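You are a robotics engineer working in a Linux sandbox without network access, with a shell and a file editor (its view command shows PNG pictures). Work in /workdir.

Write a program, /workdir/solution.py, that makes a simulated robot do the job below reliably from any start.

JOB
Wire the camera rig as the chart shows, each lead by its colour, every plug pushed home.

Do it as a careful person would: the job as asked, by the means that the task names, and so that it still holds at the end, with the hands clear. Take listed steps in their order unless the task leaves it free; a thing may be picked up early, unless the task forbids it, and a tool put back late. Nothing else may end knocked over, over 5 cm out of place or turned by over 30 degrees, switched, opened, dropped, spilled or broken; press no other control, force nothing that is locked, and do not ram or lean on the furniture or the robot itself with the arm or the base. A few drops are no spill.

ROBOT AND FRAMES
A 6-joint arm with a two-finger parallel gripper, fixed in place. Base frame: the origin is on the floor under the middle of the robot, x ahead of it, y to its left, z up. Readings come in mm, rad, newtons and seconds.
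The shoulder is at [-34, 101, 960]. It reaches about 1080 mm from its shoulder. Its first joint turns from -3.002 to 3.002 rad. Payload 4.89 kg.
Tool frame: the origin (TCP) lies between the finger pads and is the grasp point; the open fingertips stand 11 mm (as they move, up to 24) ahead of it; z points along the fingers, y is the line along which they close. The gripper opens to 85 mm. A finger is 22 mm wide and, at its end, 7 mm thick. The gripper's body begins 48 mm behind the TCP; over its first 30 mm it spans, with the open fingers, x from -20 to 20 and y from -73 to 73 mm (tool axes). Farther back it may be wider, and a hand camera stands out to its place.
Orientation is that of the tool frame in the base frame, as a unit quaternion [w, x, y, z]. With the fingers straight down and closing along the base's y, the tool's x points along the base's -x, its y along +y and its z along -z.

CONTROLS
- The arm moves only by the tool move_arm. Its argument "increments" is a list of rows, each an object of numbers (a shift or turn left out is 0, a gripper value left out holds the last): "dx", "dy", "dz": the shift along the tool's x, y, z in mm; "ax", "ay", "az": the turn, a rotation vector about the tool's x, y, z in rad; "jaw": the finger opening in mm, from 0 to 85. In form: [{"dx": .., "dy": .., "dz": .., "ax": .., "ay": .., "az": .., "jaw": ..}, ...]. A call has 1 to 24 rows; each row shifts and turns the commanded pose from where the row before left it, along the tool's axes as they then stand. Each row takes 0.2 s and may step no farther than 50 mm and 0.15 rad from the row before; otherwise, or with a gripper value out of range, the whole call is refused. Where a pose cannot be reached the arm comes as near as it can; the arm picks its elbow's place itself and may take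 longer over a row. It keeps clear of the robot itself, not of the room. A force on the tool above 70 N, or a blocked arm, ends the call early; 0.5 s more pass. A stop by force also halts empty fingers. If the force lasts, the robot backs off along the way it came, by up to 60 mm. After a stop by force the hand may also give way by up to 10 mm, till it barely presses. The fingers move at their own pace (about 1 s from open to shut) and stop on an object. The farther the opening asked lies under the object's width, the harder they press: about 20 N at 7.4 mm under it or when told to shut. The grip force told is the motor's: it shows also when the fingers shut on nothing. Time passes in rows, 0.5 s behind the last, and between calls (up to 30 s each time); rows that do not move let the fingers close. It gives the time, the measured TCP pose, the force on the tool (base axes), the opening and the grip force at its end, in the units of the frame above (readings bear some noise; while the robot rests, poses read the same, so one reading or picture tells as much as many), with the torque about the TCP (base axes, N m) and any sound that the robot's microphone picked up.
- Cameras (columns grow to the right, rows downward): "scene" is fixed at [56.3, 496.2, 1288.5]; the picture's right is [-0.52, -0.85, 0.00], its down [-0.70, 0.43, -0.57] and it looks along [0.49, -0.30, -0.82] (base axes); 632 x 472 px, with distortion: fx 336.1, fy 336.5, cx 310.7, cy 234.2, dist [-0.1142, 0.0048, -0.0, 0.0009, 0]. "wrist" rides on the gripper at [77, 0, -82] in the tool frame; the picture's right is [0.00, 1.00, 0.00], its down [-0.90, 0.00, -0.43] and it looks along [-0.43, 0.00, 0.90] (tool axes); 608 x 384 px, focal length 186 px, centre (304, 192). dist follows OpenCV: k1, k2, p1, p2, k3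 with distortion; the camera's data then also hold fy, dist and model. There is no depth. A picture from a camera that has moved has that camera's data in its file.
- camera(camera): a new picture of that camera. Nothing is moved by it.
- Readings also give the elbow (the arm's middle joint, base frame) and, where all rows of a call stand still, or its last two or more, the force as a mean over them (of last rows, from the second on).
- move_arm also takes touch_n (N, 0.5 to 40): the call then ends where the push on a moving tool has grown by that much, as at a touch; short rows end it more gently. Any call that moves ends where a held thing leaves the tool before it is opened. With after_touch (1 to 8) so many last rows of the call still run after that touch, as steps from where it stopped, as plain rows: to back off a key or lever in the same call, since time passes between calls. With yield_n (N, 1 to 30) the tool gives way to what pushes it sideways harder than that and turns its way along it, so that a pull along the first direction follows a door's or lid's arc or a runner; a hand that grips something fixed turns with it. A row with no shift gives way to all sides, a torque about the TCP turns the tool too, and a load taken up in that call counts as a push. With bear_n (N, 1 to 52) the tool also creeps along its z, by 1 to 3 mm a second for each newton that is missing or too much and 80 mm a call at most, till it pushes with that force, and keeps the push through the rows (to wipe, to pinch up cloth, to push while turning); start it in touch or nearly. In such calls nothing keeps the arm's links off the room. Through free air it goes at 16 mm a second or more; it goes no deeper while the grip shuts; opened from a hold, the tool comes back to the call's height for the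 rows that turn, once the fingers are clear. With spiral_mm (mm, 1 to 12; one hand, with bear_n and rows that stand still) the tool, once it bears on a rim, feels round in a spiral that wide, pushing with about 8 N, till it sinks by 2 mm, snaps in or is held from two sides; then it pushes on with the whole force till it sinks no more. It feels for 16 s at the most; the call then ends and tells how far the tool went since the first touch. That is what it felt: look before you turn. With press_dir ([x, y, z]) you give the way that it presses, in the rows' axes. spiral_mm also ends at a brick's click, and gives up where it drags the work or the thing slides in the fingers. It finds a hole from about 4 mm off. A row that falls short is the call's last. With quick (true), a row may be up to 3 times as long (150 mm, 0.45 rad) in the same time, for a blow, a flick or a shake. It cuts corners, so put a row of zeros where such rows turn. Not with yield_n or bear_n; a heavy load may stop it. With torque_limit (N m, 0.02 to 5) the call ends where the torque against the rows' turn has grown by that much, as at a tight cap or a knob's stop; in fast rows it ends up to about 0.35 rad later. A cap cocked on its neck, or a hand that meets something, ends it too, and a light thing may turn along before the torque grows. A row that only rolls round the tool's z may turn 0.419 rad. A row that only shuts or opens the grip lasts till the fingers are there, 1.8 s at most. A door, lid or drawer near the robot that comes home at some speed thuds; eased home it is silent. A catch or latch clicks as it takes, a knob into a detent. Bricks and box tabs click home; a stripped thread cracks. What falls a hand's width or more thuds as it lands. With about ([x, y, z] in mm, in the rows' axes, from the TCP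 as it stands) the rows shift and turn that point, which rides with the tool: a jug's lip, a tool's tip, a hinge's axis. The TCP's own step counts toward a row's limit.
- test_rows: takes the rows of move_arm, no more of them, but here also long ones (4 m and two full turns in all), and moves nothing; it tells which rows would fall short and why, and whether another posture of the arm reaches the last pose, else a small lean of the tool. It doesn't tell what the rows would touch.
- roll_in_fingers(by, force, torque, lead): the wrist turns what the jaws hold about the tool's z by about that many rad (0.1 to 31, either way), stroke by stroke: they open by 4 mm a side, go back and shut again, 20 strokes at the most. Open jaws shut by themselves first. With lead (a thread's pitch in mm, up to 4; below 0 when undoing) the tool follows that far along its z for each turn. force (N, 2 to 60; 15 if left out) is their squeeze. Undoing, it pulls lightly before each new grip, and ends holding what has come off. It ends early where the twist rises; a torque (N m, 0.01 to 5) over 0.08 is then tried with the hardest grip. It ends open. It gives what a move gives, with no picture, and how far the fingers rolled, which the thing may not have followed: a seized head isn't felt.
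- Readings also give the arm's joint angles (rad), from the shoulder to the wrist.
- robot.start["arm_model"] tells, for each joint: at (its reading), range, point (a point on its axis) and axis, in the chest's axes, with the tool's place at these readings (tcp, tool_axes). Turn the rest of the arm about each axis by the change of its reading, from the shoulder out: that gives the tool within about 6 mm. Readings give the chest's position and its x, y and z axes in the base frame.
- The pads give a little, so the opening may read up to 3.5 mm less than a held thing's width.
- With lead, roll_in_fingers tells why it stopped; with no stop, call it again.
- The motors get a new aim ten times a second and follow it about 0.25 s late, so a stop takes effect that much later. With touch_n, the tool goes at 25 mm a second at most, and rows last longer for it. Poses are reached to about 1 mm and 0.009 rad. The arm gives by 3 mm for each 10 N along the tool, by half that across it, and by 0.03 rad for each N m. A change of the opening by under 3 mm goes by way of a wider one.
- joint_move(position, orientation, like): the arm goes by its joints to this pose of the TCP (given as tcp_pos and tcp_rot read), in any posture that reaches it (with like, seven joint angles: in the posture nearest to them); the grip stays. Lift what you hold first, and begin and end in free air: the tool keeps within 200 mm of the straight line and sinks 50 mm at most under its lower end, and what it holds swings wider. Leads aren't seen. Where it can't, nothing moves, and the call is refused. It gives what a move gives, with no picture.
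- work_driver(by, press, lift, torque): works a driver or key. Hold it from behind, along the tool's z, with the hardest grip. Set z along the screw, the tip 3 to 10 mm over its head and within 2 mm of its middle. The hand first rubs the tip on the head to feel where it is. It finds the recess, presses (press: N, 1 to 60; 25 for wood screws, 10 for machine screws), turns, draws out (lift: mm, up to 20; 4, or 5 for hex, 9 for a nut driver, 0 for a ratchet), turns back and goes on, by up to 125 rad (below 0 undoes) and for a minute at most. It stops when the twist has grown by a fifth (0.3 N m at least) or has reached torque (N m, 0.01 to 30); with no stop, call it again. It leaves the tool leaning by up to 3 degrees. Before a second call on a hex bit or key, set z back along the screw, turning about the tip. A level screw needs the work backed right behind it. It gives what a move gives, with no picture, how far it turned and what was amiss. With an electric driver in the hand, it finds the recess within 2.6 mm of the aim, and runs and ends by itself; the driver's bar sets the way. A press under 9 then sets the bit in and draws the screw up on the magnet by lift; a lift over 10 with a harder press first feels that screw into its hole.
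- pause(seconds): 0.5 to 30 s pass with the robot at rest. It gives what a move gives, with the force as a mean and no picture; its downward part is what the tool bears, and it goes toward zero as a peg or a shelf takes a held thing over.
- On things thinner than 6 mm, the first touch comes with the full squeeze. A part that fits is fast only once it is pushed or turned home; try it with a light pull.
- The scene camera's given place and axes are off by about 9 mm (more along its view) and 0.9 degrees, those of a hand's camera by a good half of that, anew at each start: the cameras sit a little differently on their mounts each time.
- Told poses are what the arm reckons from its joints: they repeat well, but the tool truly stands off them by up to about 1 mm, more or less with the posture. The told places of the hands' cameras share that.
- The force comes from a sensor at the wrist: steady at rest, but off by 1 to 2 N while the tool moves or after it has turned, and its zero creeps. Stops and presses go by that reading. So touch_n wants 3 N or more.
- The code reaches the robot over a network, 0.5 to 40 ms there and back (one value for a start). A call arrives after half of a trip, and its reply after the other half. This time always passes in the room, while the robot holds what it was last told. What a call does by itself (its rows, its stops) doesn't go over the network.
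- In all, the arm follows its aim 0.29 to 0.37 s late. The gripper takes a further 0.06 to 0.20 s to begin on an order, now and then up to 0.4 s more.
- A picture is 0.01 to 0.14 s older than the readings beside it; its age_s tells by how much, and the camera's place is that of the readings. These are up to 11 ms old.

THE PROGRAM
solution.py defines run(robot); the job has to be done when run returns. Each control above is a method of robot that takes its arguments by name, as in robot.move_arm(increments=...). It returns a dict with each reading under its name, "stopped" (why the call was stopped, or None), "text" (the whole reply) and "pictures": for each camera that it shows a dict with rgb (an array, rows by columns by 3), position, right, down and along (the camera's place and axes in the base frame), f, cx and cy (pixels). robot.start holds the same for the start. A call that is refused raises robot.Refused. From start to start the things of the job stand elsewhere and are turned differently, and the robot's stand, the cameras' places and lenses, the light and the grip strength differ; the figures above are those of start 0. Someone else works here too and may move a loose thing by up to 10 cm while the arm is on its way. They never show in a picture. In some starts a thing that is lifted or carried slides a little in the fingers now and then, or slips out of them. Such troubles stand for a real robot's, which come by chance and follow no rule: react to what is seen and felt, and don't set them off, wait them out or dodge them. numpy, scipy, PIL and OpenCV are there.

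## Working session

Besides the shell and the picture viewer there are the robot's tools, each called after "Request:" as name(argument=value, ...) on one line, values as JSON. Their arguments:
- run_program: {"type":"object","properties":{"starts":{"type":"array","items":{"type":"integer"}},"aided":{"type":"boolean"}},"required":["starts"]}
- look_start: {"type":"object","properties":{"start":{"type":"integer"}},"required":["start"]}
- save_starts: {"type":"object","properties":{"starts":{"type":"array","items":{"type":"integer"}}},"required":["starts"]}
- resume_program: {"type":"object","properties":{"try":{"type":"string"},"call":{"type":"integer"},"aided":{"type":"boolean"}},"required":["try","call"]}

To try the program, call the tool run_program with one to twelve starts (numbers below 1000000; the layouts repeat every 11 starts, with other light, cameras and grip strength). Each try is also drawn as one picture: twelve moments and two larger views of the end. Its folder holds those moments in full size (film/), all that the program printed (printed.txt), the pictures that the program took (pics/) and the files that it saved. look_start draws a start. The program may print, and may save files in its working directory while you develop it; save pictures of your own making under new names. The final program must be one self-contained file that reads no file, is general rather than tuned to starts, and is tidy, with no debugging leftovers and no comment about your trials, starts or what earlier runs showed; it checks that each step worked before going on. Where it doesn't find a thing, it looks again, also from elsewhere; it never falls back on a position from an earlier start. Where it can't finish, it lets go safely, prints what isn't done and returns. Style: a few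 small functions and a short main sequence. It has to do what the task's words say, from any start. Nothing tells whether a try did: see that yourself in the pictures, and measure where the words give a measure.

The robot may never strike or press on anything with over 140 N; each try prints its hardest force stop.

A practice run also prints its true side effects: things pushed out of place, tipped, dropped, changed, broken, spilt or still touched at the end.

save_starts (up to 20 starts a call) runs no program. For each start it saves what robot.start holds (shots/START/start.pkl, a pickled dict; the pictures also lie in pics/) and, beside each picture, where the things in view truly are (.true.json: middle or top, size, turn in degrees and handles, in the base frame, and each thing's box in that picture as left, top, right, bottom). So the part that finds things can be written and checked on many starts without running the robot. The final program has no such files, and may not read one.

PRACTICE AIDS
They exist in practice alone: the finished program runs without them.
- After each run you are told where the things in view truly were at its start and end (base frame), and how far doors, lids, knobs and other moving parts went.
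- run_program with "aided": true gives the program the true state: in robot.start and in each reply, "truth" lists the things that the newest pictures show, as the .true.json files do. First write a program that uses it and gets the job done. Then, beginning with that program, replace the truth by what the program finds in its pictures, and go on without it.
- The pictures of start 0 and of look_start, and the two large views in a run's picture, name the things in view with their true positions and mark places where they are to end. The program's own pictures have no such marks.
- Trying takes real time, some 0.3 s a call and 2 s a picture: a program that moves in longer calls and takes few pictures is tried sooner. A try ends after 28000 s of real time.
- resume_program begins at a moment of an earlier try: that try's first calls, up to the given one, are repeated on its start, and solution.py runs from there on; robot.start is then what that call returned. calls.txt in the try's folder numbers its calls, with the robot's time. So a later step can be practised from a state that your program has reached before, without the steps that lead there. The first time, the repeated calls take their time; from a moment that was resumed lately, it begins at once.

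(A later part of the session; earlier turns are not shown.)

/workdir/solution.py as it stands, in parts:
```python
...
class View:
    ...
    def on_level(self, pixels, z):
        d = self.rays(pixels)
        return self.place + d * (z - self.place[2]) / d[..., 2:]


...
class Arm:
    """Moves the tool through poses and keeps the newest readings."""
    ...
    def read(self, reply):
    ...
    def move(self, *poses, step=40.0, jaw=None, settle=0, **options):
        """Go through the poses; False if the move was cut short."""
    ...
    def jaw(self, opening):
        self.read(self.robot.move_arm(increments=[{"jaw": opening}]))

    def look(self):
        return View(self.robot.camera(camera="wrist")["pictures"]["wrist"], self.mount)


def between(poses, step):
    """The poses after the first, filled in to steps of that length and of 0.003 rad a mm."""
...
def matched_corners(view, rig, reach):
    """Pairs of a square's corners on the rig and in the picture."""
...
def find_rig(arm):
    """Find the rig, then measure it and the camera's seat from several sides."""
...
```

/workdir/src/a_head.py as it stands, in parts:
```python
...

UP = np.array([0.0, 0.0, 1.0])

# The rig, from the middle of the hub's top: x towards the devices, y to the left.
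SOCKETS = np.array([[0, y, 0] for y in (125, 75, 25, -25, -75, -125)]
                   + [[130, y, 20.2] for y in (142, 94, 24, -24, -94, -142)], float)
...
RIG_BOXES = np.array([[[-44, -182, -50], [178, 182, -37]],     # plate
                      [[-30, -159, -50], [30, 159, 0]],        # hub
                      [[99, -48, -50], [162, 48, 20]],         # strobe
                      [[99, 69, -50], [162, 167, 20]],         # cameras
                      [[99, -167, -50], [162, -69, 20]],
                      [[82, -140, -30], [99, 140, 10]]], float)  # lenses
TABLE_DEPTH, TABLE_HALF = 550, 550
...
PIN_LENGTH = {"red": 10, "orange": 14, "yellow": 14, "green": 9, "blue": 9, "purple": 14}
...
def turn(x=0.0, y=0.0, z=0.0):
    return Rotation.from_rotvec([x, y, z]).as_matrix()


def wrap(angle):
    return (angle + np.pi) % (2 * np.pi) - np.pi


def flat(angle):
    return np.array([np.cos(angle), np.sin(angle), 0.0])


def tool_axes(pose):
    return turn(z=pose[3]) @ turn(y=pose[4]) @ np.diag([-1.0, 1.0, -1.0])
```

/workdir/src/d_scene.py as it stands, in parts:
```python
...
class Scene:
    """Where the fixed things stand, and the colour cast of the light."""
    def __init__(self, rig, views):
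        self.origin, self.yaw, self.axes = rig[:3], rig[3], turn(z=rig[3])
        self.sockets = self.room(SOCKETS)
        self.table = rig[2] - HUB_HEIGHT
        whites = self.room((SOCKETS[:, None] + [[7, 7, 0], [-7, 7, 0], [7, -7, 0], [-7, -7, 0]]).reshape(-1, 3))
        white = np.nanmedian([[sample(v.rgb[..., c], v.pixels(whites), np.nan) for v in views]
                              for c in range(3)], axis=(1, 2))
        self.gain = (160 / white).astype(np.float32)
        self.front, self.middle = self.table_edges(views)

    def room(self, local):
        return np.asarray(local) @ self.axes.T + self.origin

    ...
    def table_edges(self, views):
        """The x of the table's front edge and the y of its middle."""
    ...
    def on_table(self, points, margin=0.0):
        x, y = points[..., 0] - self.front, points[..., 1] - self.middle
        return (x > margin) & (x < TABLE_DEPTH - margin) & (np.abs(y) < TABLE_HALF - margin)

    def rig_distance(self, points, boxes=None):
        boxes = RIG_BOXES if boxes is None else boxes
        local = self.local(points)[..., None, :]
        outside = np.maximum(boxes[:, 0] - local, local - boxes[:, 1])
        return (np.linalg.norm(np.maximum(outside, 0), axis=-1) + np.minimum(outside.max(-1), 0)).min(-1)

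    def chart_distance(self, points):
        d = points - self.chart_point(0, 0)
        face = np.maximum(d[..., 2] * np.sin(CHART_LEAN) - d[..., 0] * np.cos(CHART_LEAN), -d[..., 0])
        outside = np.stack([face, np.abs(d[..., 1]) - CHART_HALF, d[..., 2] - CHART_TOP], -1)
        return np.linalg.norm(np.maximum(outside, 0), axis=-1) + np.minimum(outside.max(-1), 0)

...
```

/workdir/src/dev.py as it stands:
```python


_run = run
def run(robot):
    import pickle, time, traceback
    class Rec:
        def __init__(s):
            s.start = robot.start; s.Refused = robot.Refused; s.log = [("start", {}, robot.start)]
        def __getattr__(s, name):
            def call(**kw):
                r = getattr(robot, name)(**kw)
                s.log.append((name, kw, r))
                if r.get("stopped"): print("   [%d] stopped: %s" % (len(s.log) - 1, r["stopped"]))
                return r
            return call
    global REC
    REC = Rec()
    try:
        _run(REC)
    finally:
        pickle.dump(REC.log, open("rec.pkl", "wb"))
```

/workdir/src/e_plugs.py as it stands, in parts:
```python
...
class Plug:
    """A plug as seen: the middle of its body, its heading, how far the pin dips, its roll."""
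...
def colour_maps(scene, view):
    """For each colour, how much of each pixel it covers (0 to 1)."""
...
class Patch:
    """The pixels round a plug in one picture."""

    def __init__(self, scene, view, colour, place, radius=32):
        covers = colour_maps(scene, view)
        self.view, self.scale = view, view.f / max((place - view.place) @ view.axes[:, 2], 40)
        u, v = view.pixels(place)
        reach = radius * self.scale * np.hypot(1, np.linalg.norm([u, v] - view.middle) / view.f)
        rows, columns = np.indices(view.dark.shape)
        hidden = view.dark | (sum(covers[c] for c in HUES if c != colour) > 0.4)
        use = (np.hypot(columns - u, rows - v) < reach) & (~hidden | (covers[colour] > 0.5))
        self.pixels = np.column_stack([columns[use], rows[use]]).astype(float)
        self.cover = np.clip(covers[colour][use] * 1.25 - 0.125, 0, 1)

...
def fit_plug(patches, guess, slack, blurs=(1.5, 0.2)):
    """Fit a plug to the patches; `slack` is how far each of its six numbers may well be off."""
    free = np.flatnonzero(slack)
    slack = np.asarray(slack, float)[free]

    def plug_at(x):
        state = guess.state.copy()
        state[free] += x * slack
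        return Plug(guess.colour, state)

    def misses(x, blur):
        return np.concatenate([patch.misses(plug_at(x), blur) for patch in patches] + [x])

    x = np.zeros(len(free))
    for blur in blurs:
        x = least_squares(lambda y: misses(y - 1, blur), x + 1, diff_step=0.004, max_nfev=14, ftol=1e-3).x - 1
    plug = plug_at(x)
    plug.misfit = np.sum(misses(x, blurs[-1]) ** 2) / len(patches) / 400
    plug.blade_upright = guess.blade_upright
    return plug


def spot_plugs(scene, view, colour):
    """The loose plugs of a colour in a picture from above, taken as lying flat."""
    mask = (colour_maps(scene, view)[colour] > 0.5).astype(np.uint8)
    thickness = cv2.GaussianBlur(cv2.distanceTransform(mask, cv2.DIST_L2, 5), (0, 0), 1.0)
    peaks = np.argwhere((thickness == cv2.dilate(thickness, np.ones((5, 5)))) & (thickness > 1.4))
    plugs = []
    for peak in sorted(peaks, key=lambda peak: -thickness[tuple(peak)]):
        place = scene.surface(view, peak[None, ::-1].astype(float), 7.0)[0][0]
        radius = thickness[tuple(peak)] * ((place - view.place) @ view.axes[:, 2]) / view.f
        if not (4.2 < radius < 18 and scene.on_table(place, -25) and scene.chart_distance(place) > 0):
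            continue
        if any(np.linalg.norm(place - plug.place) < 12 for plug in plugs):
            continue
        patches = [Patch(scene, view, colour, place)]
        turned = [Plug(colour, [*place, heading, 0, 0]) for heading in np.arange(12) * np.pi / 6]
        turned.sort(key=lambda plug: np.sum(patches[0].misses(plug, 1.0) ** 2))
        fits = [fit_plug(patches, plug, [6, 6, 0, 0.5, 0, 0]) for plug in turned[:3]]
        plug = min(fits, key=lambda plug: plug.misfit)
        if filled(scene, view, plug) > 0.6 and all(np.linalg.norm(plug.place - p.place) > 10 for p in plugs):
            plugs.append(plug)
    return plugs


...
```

View /workdir/v/a.png

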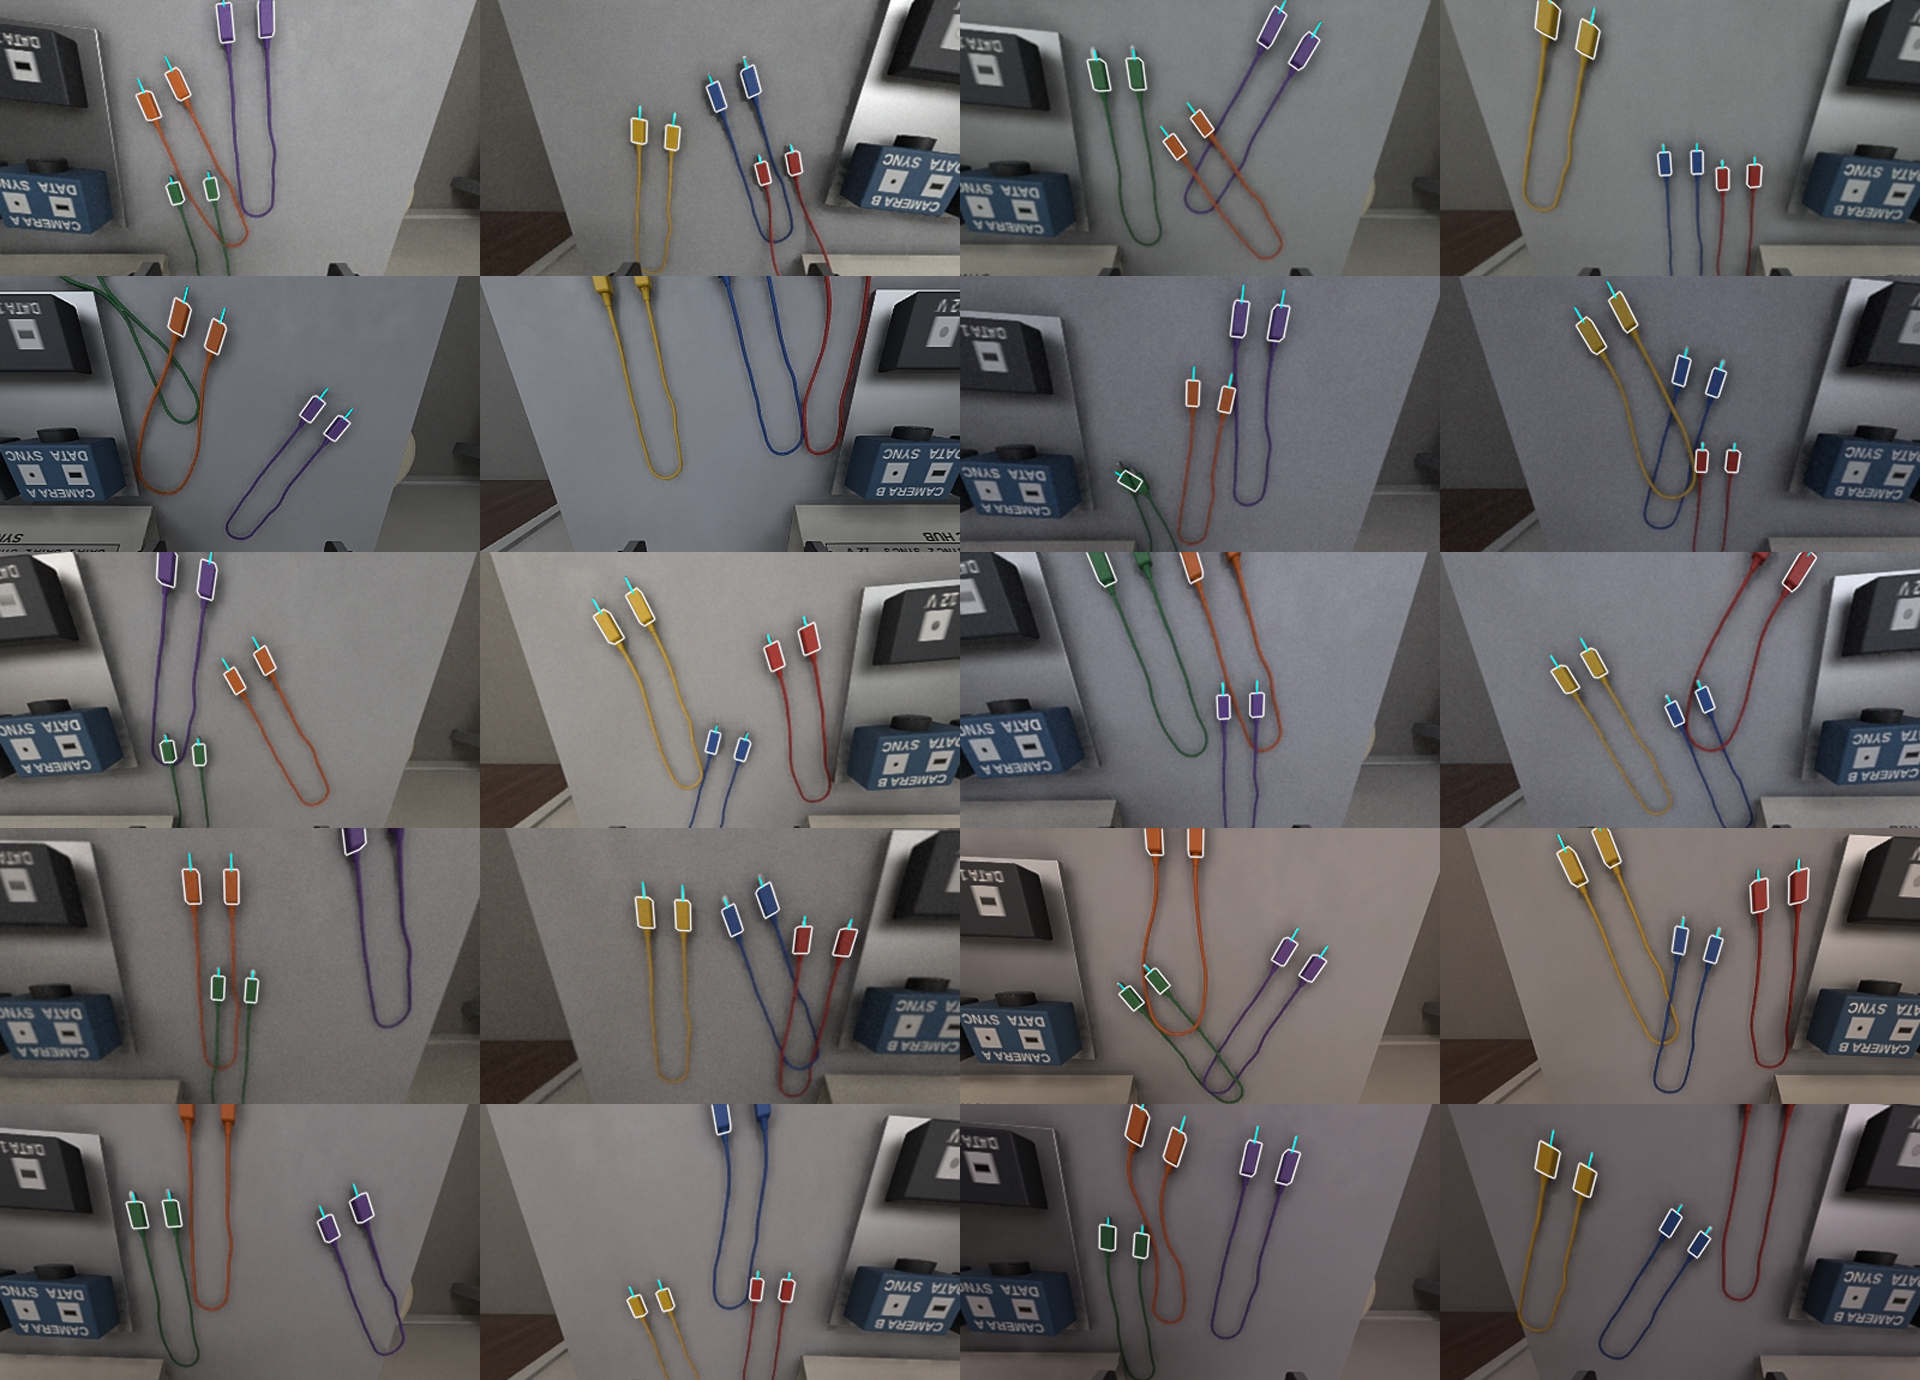

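```bash
cd /workdir; python3 - <<'E'
s=open('src/e_plugs.py').read()
s=s.replace("""        if not (4.2 < radius < 18 and scene.on_table(place, -25) and scene.chart_distance(place) > 0):
            continue
""","""        sight = np.linspace(place, view.place, 30)
        if not (4.2 < radius < 18 and scene.on_table(place, -5) and scene.chart_distance(sight).min() > 0):
            continue
""")
s=s.replace("""        state = guess.state.copy()
        state[free] += x * slack
        return Plug(guess.colour, state)
""","""        change = np.zeros(6)
        change[free] = x * slack
        change[:3] = turn(z=guess.heading) @ change[:3]
        return Plug(guess.colour, guess.state + change)
""")
s=s.replace('''    """Fit a plug to the patches; `slack` is how far each of its six numbers may well be off."""''','''    """Fit a plug to the patches; `slack` is how far it may be off: ahead, aside, up, heading, dip, roll."""''')
s=s.replace("""    def __init__(self, scene, view, colour, place, radius=32):
        covers = colour_maps(scene, view)
""","""    def __init__(self, scene, view, colour, place, radius=32):
        covers = colour_maps(scene, view)
""")
open('src/e_plugs.py','w').write(s)
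E
cat > src/f_plan.py <<'E'

# ---------------------------------------------------------------- reach and clearance

def arm_links(pose):
    """The wrist's and the forearm's joints at a pose, or None where the arm can't take it."""
    axes = tool_axes(pose)
    wrist = pose[:3] - 242.1 * axes[:, 2]
    x, y, z = wrist - SHOULDER
    if np.hypot(x, y) < 290:
        return None
    pan = np.arctan2(y, x) - np.arcsin(134 / np.hypot(x, y))
    tip, swing, spin = Rotation.from_matrix(turn(z=pose[3] - pan) @ turn(y=pose[4])).as_euler("YXZ")
    link = 100 * (np.cos(tip) * flat(pan) - np.sin(tip) * UP)
    out, up = (wrist - link - SHOULDER) @ flat(pan), z - link[2]
    if not 260 < np.hypot(out, up) < 800 or abs(spin) > 2.88 or abs(pose[3] - pan - spin) > 2 or abs(swing) > 1.25:
        return None
    bend = np.arccos((out ** 2 + up ** 2 - 425 ** 2 - 392 ** 2) / (2 * 425 * 392))
    lift = np.arctan2(out, up) - np.arctan2(392 * np.sin(bend), 425 + 392 * np.cos(bend))
    if not -1.0 < lift + bend - tip < 4.6:
        return None
    elbow = SHOULDER + 425 * (np.sin(lift) * flat(pan) + np.cos(lift) * UP)
    forearm = wrist - link - 127 * flat(pan + np.pi / 2)
    return np.array([wrist, wrist - link, forearm, 0.75 * forearm + 0.25 * elbow, (forearm + elbow) / 2])


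def hand_balls(opening):
    """Balls (x, y, z, radius) in the tool frame that fill the hand; the first twelve are the fingers."""
    half = opening / 2
    fingers = [[x, side * (half + 3.5), z, 4] for x in (-7.5, 7.5) for side in (-1, 1) for z in (20, 5, -10)]
    links = [[0, side * y, z, r] for side in (-1, 1)
             for y, z, r in ((half + 14, -26, 16), (half / 2 + 34, -48, 17), (46, -72, 22))]
    body = [[0, 0, -64, 24], [0, 0, -100, 40], [0, 0, -140, 42], [0, 0, -190, 46], [86, 0, -92, 30], [55, 0, -112, 22]]
    return np.array(fingers + links + body, float)


def clearance(scene, pose, opening, cables=0.0):
    """The least gap between the robot and the fixed things; below zero where the pose won't do.

    Plugs in their sockets count as fixed, with `cables` mm of their cables.
    """
    links = arm_links(pose)
    if links is None:
        return -100.0
    balls = hand_balls(opening)
    places = np.vstack([balls[:, :3] @ tool_axes(pose).T + pose[:3], links])
    radii = np.concatenate([balls[:, 3], [64, 64, 60, 48, 48]])
    posts = [[SOCKETS[k] - [8, 8, 0], SOCKETS[k] + [8, 8, 38 + cables]] for k in scene.plugged]
    gaps = np.minimum(scene.rig_distance(places, np.array([*RIG_BOXES, *posts])),
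                      np.minimum(scene.chart_distance(places), scene.front + TABLE_DEPTH - places[:, 0]) - 10)
    gaps[12:] = np.minimum(gaps[12:], places[12:, 2] - scene.table)
    return (gaps - radii).min()


def with_yaws(pose):
    """The same pose with each winding of the wrist."""
    return [np.array([*pose[:3], wrap(pose[3]) + k * 2 * np.pi, pose[4]]) for k in (0, -1, 1)]


def best_winding(scene, pose, opening, cables=0.0):
    """The pose, wound so that the wrist can take it, and its clearance."""
    return max(((p, clearance(scene, p, opening, cables)) for p in with_yaws(pose)), key=lambda pair: pair[1])


def raised(pose, by):
    return np.asarray(pose, float) + [0, 0, by, 0, 0]


def route(scene, start, goal, opening, height):
    """Poses that lead up from the start, across at least that high over the table, and down to the goal."""
    ways = []
    for extra in (0, 50, 110):
        z = max(start[2], goal[2], scene.table + height) + extra
        first, last = raised(start, z - start[2]), raised(goal, z - goal[2])
        upright = [np.array([*first[:4], 0]), np.array([*last[:4], 0])]
        nearer = [p - [70, 0, 0, 0, 0] for p in upright]
        home = np.array([scene.origin[0], (first[1] + last[1]) / 2, z, (first[3] + last[3]) / 2, 0])
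        ways += [[first, *via, last, goal] for via in ([], upright[:1], upright[1:], upright, nearer, [home])]

    def worst(way):
        return min(clearance(scene, pose, opening) for pose in between(way[:-1], 35))

    return next((way for way in ways if worst(way) > 10), None) or max(ways, key=worst)


class Hold:
    """How a plug sits in the fingers."""

    def __init__(self, plug, place, axes):
        self.plug = plug
        self.place, pin = axes.T @ (plug.place - place), axes.T @ plug.axes[:, 0]
        self.reversed = pin[0] < 0
        self.lean = np.arctan2(pin[2], abs(pin[0])) * (-1 if self.reversed else 1)
        self.tip = self.place + (13 + PIN_LENGTH[plug.colour]) * pin

    def lying(self, place, heading):
        """The tool pose at which the plug lies level there."""
        pose = np.array([0, 0, 0, heading + (0 if self.reversed else np.pi), self.lean])
        pose[:3] = place - tool_axes(pose) @ self.place
        return pose

    def upright(self, tip, yaw):
        """The tool pose at which the plug points down with its tip there."""
        pose = np.array([0, 0, 0, yaw, self.lean - np.pi / 2])
        pose[:3] = tip - tool_axes(pose) @ self.tip
        return pose


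def grip_pose(plug, lean, reverse=False, under=4.5):
    """The tool pose with the finger ends behind the body's front and that far under its middle."""
    angle = lean + plug.dip
    ahead = 10 - FINGER_REACH * np.sin(angle) - FINGER_HALF * np.cos(angle) if lean else 0.0
    place = plug.place + ahead * flat(plug.heading)
    place[2] += FINGER_REACH * np.cos(lean) + FINGER_HALF * np.sin(lean) - under
    return np.array([*place, plug.heading + (0 if reverse else np.pi), lean])

E
python3 - <<'E'
s=open('/workdir/src/a_head.py').read()
s=s.replace('''UP = np.array([0.0, 0.0, 1.0])
''','''UP = np.array([0.0, 0.0, 1.0])
SHOULDER = np.array([60.0, 0.0, 960.0])
FINGER_REACH, FINGER_HALF = 24.0, 11.0
''')
open('/workdir/src/a_head.py','w').write(s)
s=open('/workdir/src/d_scene.py').read()
s=s.replace('''        self.front, self.middle = self.table_edges(views)
''','''        self.front, self.middle = self.table_edges(views)
        self.plugged = {}
''')
open('/workdir/src/d_scene.py','w').write(s)
E
cat > e4.py <<'E'
def travel(arm,scene,goal,opening=85,height=170,**kw):
    goal=best_winding(scene,np.array(goal,float),opening)[0]
    return arm.move(*route(scene,arm.pose,goal,opening,height),**kw)
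def info(arm,tag):
    r=arm.reply; print(tag,len(REC.log)-1,arm.pose.round(2),'F',r['force'],'w',r['width'],r['grasp_force'],[l for l in r['text'].split('\n') if not any(l.startswith(k) for k in ('clock','tcp_','force','ft_','width','grasp','joint','elbow','chest','mean'))])
def run(robot):
    np.set_printoptions(suppress=True,precision=2,linewidth=200)
    arm=Arm(robot)
    rig,views=find_rig(arm)
    x,y,z,_=rig
    sides=[]
    for s in (1,-1):
        arm.move([x+90,y+s*300,z+186,0,0.15],settle=1); sides.append(arm.look())
    scene=Scene(rig,views+sides)
    print(scene.front,scene.middle)
    plugs=spot_plugs(scene,sides[1],'blue'); print(plugs)
    plug=min(plugs,key=lambda p:p.place[1])
    vs=[]
    for ahead,aside,up in ((25,30,60),(-65,-35,70)):
        p=plug.place+turn(z=plug.heading)@[ahead,aside,up]
        travel(arm,scene,[*p,plug.heading+np.pi,0],height=60,settle=1); vs.append(arm.look())
    plug=fit_plug([Patch(scene,v,plug.colour,plug.place) for v in vs],plug,[8,8,8,.5,.3,.3]); print(plug)
    pose,gap=best_winding(scene,grip_pose(plug,1.1),30); print(pose,gap)
    travel(arm,scene,raised(pose,30),30,height=100,jaw=30.,settle=2); v=arm.look()
    plug=fit_plug([Patch(scene,v,plug.colour,plug.place)],plug,[8,8,0,.5,0,0]); print(plug)
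    pose,gap=best_winding(scene,grip_pose(plug,1.1),30)
    arm.move(raised(pose,8),step=15); arm.move(pose,step=2,touch_n=5,settle=0); info(arm,'down'); print(pose)
    arm.jaw(0.); info(arm,'shut'); v=arm.look()
    plug=fit_plug([Patch(scene,v,plug.colour,plug.place)],plug,[8,8,0,.5,0,0]); print(plug)
    hold=Hold(plug,arm.place,arm.axes); print(hold.place,hold.lean,hold.tip)
    up=hold.upright(scene.sockets[6]+12*UP,scene.yaw+np.pi/2)
    arm.move(raised(arm.pose,100)); robot.camera(camera='scene')
    arm.move([plug.place[0]+30,plug.place[1],scene.table+450,0,up[4]],step=30); robot.camera(camera='scene'); arm.look(); info(arm,'hang')
    land=scene.room([10,142+290,0])
    arm.move([*land[:2],scene.table+450,up[3],up[4]],step=30,settle=3); robot.camera(camera='scene')
    arm.move([land[0],land[1]-50,scene.table+350,up[3],up[4]],step=20); robot.camera(camera='scene')
    arm.move(raised(up,50),up,step=20,settle=2); robot.camera(camera='scene'); v=arm.look(); info(arm,'hover'); print(up)
    loc,pix=matched_corners(v,rig,6); print((v.on_level(pix,0)*0+np.array([v.on_level(p,scene.origin[2]+l[2]) for l,p in zip(loc,pix)])-scene.room(loc)).reshape(-1,4,3).mean(1))
    arm.move(raised(up,-10),step=5,settle=2); info(arm,'near'); arm.look()
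    for k in range(11,25):
        arm.move(raised(up,-k),step=5,settle=2); info(arm,'push %d'%k)
        if arm.reply['force'][2]>22: break
    arm.look()
    arm.jaw(26.); info(arm,'open'); arm.look()
    back=arm.pose.copy(); back[:3]-=50*arm.axes[:,2]
    arm.move(back,step=15); arm.look()
    arm.move(raised(back,100)); robot.camera(camera='scene')
    travel(arm,scene,[x+90,y+200,z+186,0,0.15],jaw=85.,settle=1); arm.look(); robot.camera(camera='scene')
E
cat src/[a-z]_*.py e4.py src/dev.py > solution.py
```

```text
(no output)
```

Request:
run_program(starts=[1])

```text
start 1: the program ran to its end; ended at 78 s after 58 calls; force stops 0; side effects: none; picture: runs/006_start1/film.png
truly, at the start (base frame, mm): blue lead middle [631.0, -186.0, 743.0]; blue plug middle [519.0, -215.0, 747.0], turned -133.0 degrees; blue plug middle [507.0, -177.0, 747.0], turned 126.0 degrees; green lead middle [798.0, 385.0, 743.0]; green plug middle [683.0, 345.0, 747.0], turned 80.0 degrees; green plug middle [676.0, 384.0, 747.0], turned 21.0 degrees; yellow lead middle [735.0, -357.0, 743.0]; yellow plug middle [618.0, -314.0, 747.0], turned -49.0 degrees; yellow plug middle [638.0, -279.0, 747.0], turned -60.0 degrees; purple lead middle [628.0, 579.0, 743.0]; purple plug middle [527.0, 506.0, 747.0], turned 6.0 degrees; purple plug middle [509.0, 542.0, 747.0], turned -4.0 degrees; orange lead middle [706.0, 424.0, 743.0]; orange plug middle [580.0, 411.0, 747.0], turned -156.0 degrees; orange plug middle [592.0, 450.0, 747.0], turned -15.0 degrees; red lead middle [687.0, -105.0, 743.0]
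truly, at the end (base frame, mm): blue lead middle [655.0, 356.0, 776.0]; blue plug middle [666.0, 249.0, 811.0], turned 77.0 degrees; blue plug middle [539.0, 463.0, 747.0], turned -130.0 degrees; green lead middle [798.0, 385.0, 743.0]; green plug middle [683.0, 344.0, 747.0], turned -74.0 degrees; green plug middle [676.0, 384.0, 747.0], turned -75.0 degrees; yellow lead middle [735.0, -357.0, 743.0]; yellow plug middle [618.0, -314.0, 747.0], turned -49.0 degrees; yellow plug middle [638.0, -279.0, 747.0], turned -60.0 degrees; purple lead middle [628.0, 579.0, 743.0]; purple plug middle [527.0, 506.0, 747.0], turned 6.0 degrees; purple plug middle [509.0, 542.0, 747.0], turned -4.0 degrees; orange lead middle [706.0, 424.0, 743.0]; orange plug middle [580.0, 411.0, 747.0], turned -136.0 degrees; orange plug middle [592.0, 450.0, 747.0], turned -102.0 degrees; red lead middle [687.0, -105.0, 743.0]
guess [579.69  95.96 772.69   0.14]
cal [571.25  92.85 784.22   0.14  -2.7   -4.36 -10.35  -0.    -0.     0.  ] [11, 10, 10, 11, 10, 10] 0.2508136221370494
458.25216922731454 117.84640456135635
[blue [ 507.5 -178.4  747.2 -164.5    0.     0. ] m0.293, blue [ 518.9 -216.9  747.2 -164.2    0.     0. ] m0.242, blue [651.5 151.8 801.2 -98.6   0.    0. ] m0.277]
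blue [ 518.8 -217.1  746.4 -163.4    7.     1.6] m0.168
[ 534.45 -212.42  762.56    0.29    1.1 ] 18.128073632128007
blue [ 518.  -217.1  746.4 -163.6    7.     1.6] m0.106
down 24 [ 534.   -212.6   763.1     0.28    1.1 ] F [0.3, 0.2, 0.0] w 30.0 0.0 []
[ 533.69 -212.52  762.56    0.29    1.1 ]
shut 25 [ 534.   -212.6   763.2     0.28    1.1 ] F [0.6, 0.1, 0.3] w 14.1 31.6 []
blue [ 518.3 -218.2  746.4 -163.3    7.     1.6] m0.115
[-7.37 -0.93 22.5 ] 1.2181062840291024 [ 0.23 -1.1  43.14]
hang 31 [ 549.9  -217.9  1190.4     0.     -0.35] F [1.7, 0.1, -2.9] w 14.1 32.0 []
hover 39 [680.4  237.6  857.3    1.72  -0.35] F [0.3, -1.6, -2.5] w 14.1 31.7 []
[680.59 237.3  856.99   1.71  -0.35]
[[0.48 0.16 0.  ]
 [0.07 0.11 0.  ]
 [0.3  0.28 0.  ]]
near 40 [680.4  237.3  847.4    1.72  -0.36] F [0.6, -1.3, -2.9] w 14.1 31.7 []
push 11 42 [680.7  237.8  845.6    1.71  -0.35] F [0.3, -1.7, -2.8] w 14.1 32.0 []
push 12 43 [680.7  237.7  845.6    1.71  -0.36] F [-0.3, -1.1, -2.9] w 14.1 31.9 []
push 13 44 [681.5  236.   844.9    1.72  -0.36] F [0.7, -0.3, 0.9] w 14.1 31.8 []
push 14 45 [680.6  237.4  844.9    1.71  -0.34] F [2.9, -2.2, 2.8] w 14.1 31.3 []
push 15 46 [681.1  237.4  844.5    1.71  -0.36] F [0.8, -1.8, 9.3] w 14.1 31.4 []
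push 16 47 [681.1  237.9  844.4    1.72  -0.36] F [2.1, -0.6, 15.7] w 14.1 31.8 []
push 17 48 [681.1  237.9  844.     1.71  -0.36] F [2.7, 3.3, 24.6] w 14.1 31.8 []
open 50 [681.   237.8  844.4    1.71  -0.36] F [-0.2, -1.6, -3.1] w 26.1 0.1 []
```

```bash
cd /workdir; ls; wc -l src/*.py; cat src/a_head.py src/b_arm.py
```

```text
base.py
cal1.npy
e1.py
e2.py
e3.py
e4.py
g1.py
g2.py
g3.py
g4.py
g5.py
g6.py
lib.py
mont.py
pics
rec.py
runs
shots
show.py
solution.py
src
start0
survey.pkl
t1.py
t2.py
t3.py
t4.py
v
z.py
   51 src/a_head.py
   92 src/b_arm.py
  117 src/c_rig.py
  108 src/d_scene.py
   21 src/dev.py
  138 src/e_plugs.py
  115 src/f_plan.py
  642 total
"""Wire the camera rig as its chart shows.

Lengths are in mm, angles in rad.  A tool pose is (x, y, z, yaw, lean): at yaw 0 the hand
camera is on the robot's side, and a positive lean tips the hand away from its camera.
"""
import cv2
import numpy as np
from scipy.ndimage import map_coordinates
from scipy.optimize import least_squares
from scipy.spatial.transform import Rotation

UP = np.array([0.0, 0.0, 1.0])
SHOULDER = np.array([60.0, 0.0, 960.0])
FINGER_REACH, FINGER_HALF = 24.0, 11.0

# The rig, from the middle of the hub's top: x towards the devices, y to the left.
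SOCKETS = np.array([[0, y, 0] for y in (125, 75, 25, -25, -75, -125)]
                   + [[130, y, 20.2] for y in (142, 94, 24, -24, -94, -142)], float)
SQUARE = 23.7
HUB_HEIGHT = 44.0
RIG_BOXES = np.array([[[-44, -182, -50], [178, 182, -37]],     # plate
                      [[-30, -159, -50], [30, 159, 0]],        # hub
                      [[99, -48, -50], [162, 48, 20]],         # strobe
                      [[99, 69, -50], [162, 167, 20]],         # cameras
                      [[99, -167, -50], [162, -69, 20]],
                      [[82, -140, -30], [99, 140, 10]]], float)  # lenses
TABLE_DEPTH, TABLE_HALF = 550, 550
CHART_FOOT, CHART_HALF, CHART_TOP, CHART_LEAN = 330, 212, 265, 0.53

HUES = {"red": (-15, 11), "orange": (11, 33), "yellow": (33, 65),
        "green": (95, 165), "blue": (203, 240), "purple": (245, 295)}
BLADED = ("blue", "green")
PIN_LENGTH = {"red": 10, "orange": 14, "yellow": 14, "green": 9, "blue": 9, "purple": 14}
PIN_SPAN = {"red": 3.2, "orange": 2.2, "yellow": 2.2, "green": 6.5, "blue": 6.5, "purple": 2.2}


def turn(x=0.0, y=0.0, z=0.0):
    return Rotation.from_rotvec([x, y, z]).as_matrix()


def wrap(angle):
    return (angle + np.pi) % (2 * np.pi) - np.pi


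def flat(angle):
    return np.array([np.cos(angle), np.sin(angle), 0.0])


def tool_axes(pose):
    return turn(z=pose[3]) @ turn(y=pose[4]) @ np.diag([-1.0, 1.0, -1.0])


# ---------------------------------------------------------------- the arm and its camera

class View:
    """A picture with the true place and axes of the camera that took it."""

    def __init__(self, picture, mount):
        self.rgb = picture["rgb"].astype(np.float32)
        self.f = picture["f"]
        self.middle = np.array([picture["cx"], picture["cy"]]) - 0.5
        self.told = (np.array(picture["position"]),
                     np.column_stack([picture["right"], picture["down"], picture["along"]]))
        self.remount(mount)

    def remount(self, mount):
        place, axes = self.told
        self.place, self.axes = place + axes @ mount[:3], axes @ turn(*mount[3:6])

    def pixels(self, points):
        d = (np.asarray(points) - self.place) @ self.axes
        return d[..., :2] / np.maximum(d[..., 2:], 1.0) * self.f + self.middle

    def rays(self, pixels):
        d = (np.asarray(pixels, float) - self.middle) / self.f
        return np.concatenate([d, np.ones_like(d[..., :1])], -1) @ self.axes.T

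    def on_level(self, pixels, z):
        d = self.rays(pixels)
        return self.place + d * (z - self.place[2]) / d[..., 2:]


def sample(image, pixels, outside=0.0):
    return map_coordinates(image, [pixels[..., 1], pixels[..., 0]], order=1, cval=outside)


class Arm:
    """Moves the tool through poses and keeps the newest readings."""

    def __init__(self, robot):
        self.robot = robot
        self.mount = np.zeros(6)
        self.read(robot.start)

    def read(self, reply):
        w, x, y, z = reply["tcp_rot"]
        self.reply = reply
        self.place = np.array(reply["tcp_pos"], float)
        self.axes = Rotation.from_quat([x, y, z, w]).as_matrix()
        self.width = reply["width"]
        side = self.axes[:, 1]
        yaw = np.arctan2(-side[0], side[1])
        lean = np.arctan2(-self.axes[:, 2] @ flat(yaw), -self.axes[2, 2])
        about = reply["joint angles"][0] - reply["joint angles"][6]
        self.pose = np.array([*self.place, about + wrap(yaw - about), lean])
        return reply

    def rows(self, poses, step):
        rows, place, axes = [], self.place, self.axes
        for pose in between([self.pose, *poses], step):
            goal = tool_axes(pose)
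            change = [*(axes.T @ (pose[:3] - place)), *Rotation.from_matrix(axes.T @ goal).as_rotvec()]
            rows.append(dict(zip(("dx", "dy", "dz", "ax", "ay", "az"), map(float, change))))
            place, axes = pose[:3], goal
        return rows

    def move(self, *poses, step=40.0, jaw=None, settle=0, **options):
        """Go through the poses; False if the move was cut short."""
        rows = self.rows(poses, step) + [{"dx": 0.0}] * settle
        if jaw is not None:
            rows[0]["jaw"] = jaw
        for first in range(0, len(rows), 24):
            if self.read(self.robot.move_arm(increments=rows[first:first + 24], **options))["stopped"]:
                return False
        return True

    def jaw(self, opening):
        self.read(self.robot.move_arm(increments=[{"jaw": opening}]))

    def look(self):
        return View(self.robot.camera(camera="wrist")["pictures"]["wrist"], self.mount)


def between(poses, step):
    """The poses after the first, filled in to steps of that length and of 0.003 rad a mm."""
    filled = []
    for a, b in zip(poses, poses[1:]):
        change = np.asarray(b, float) - a
        length = max(np.linalg.norm(change[:3]), np.linalg.norm(change[3:]) / 0.003)
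        count = max(1, int(np.ceil(length / step)))
        filled += [a + change * (k + 1) / count for k in range(count)]
    return filled
```

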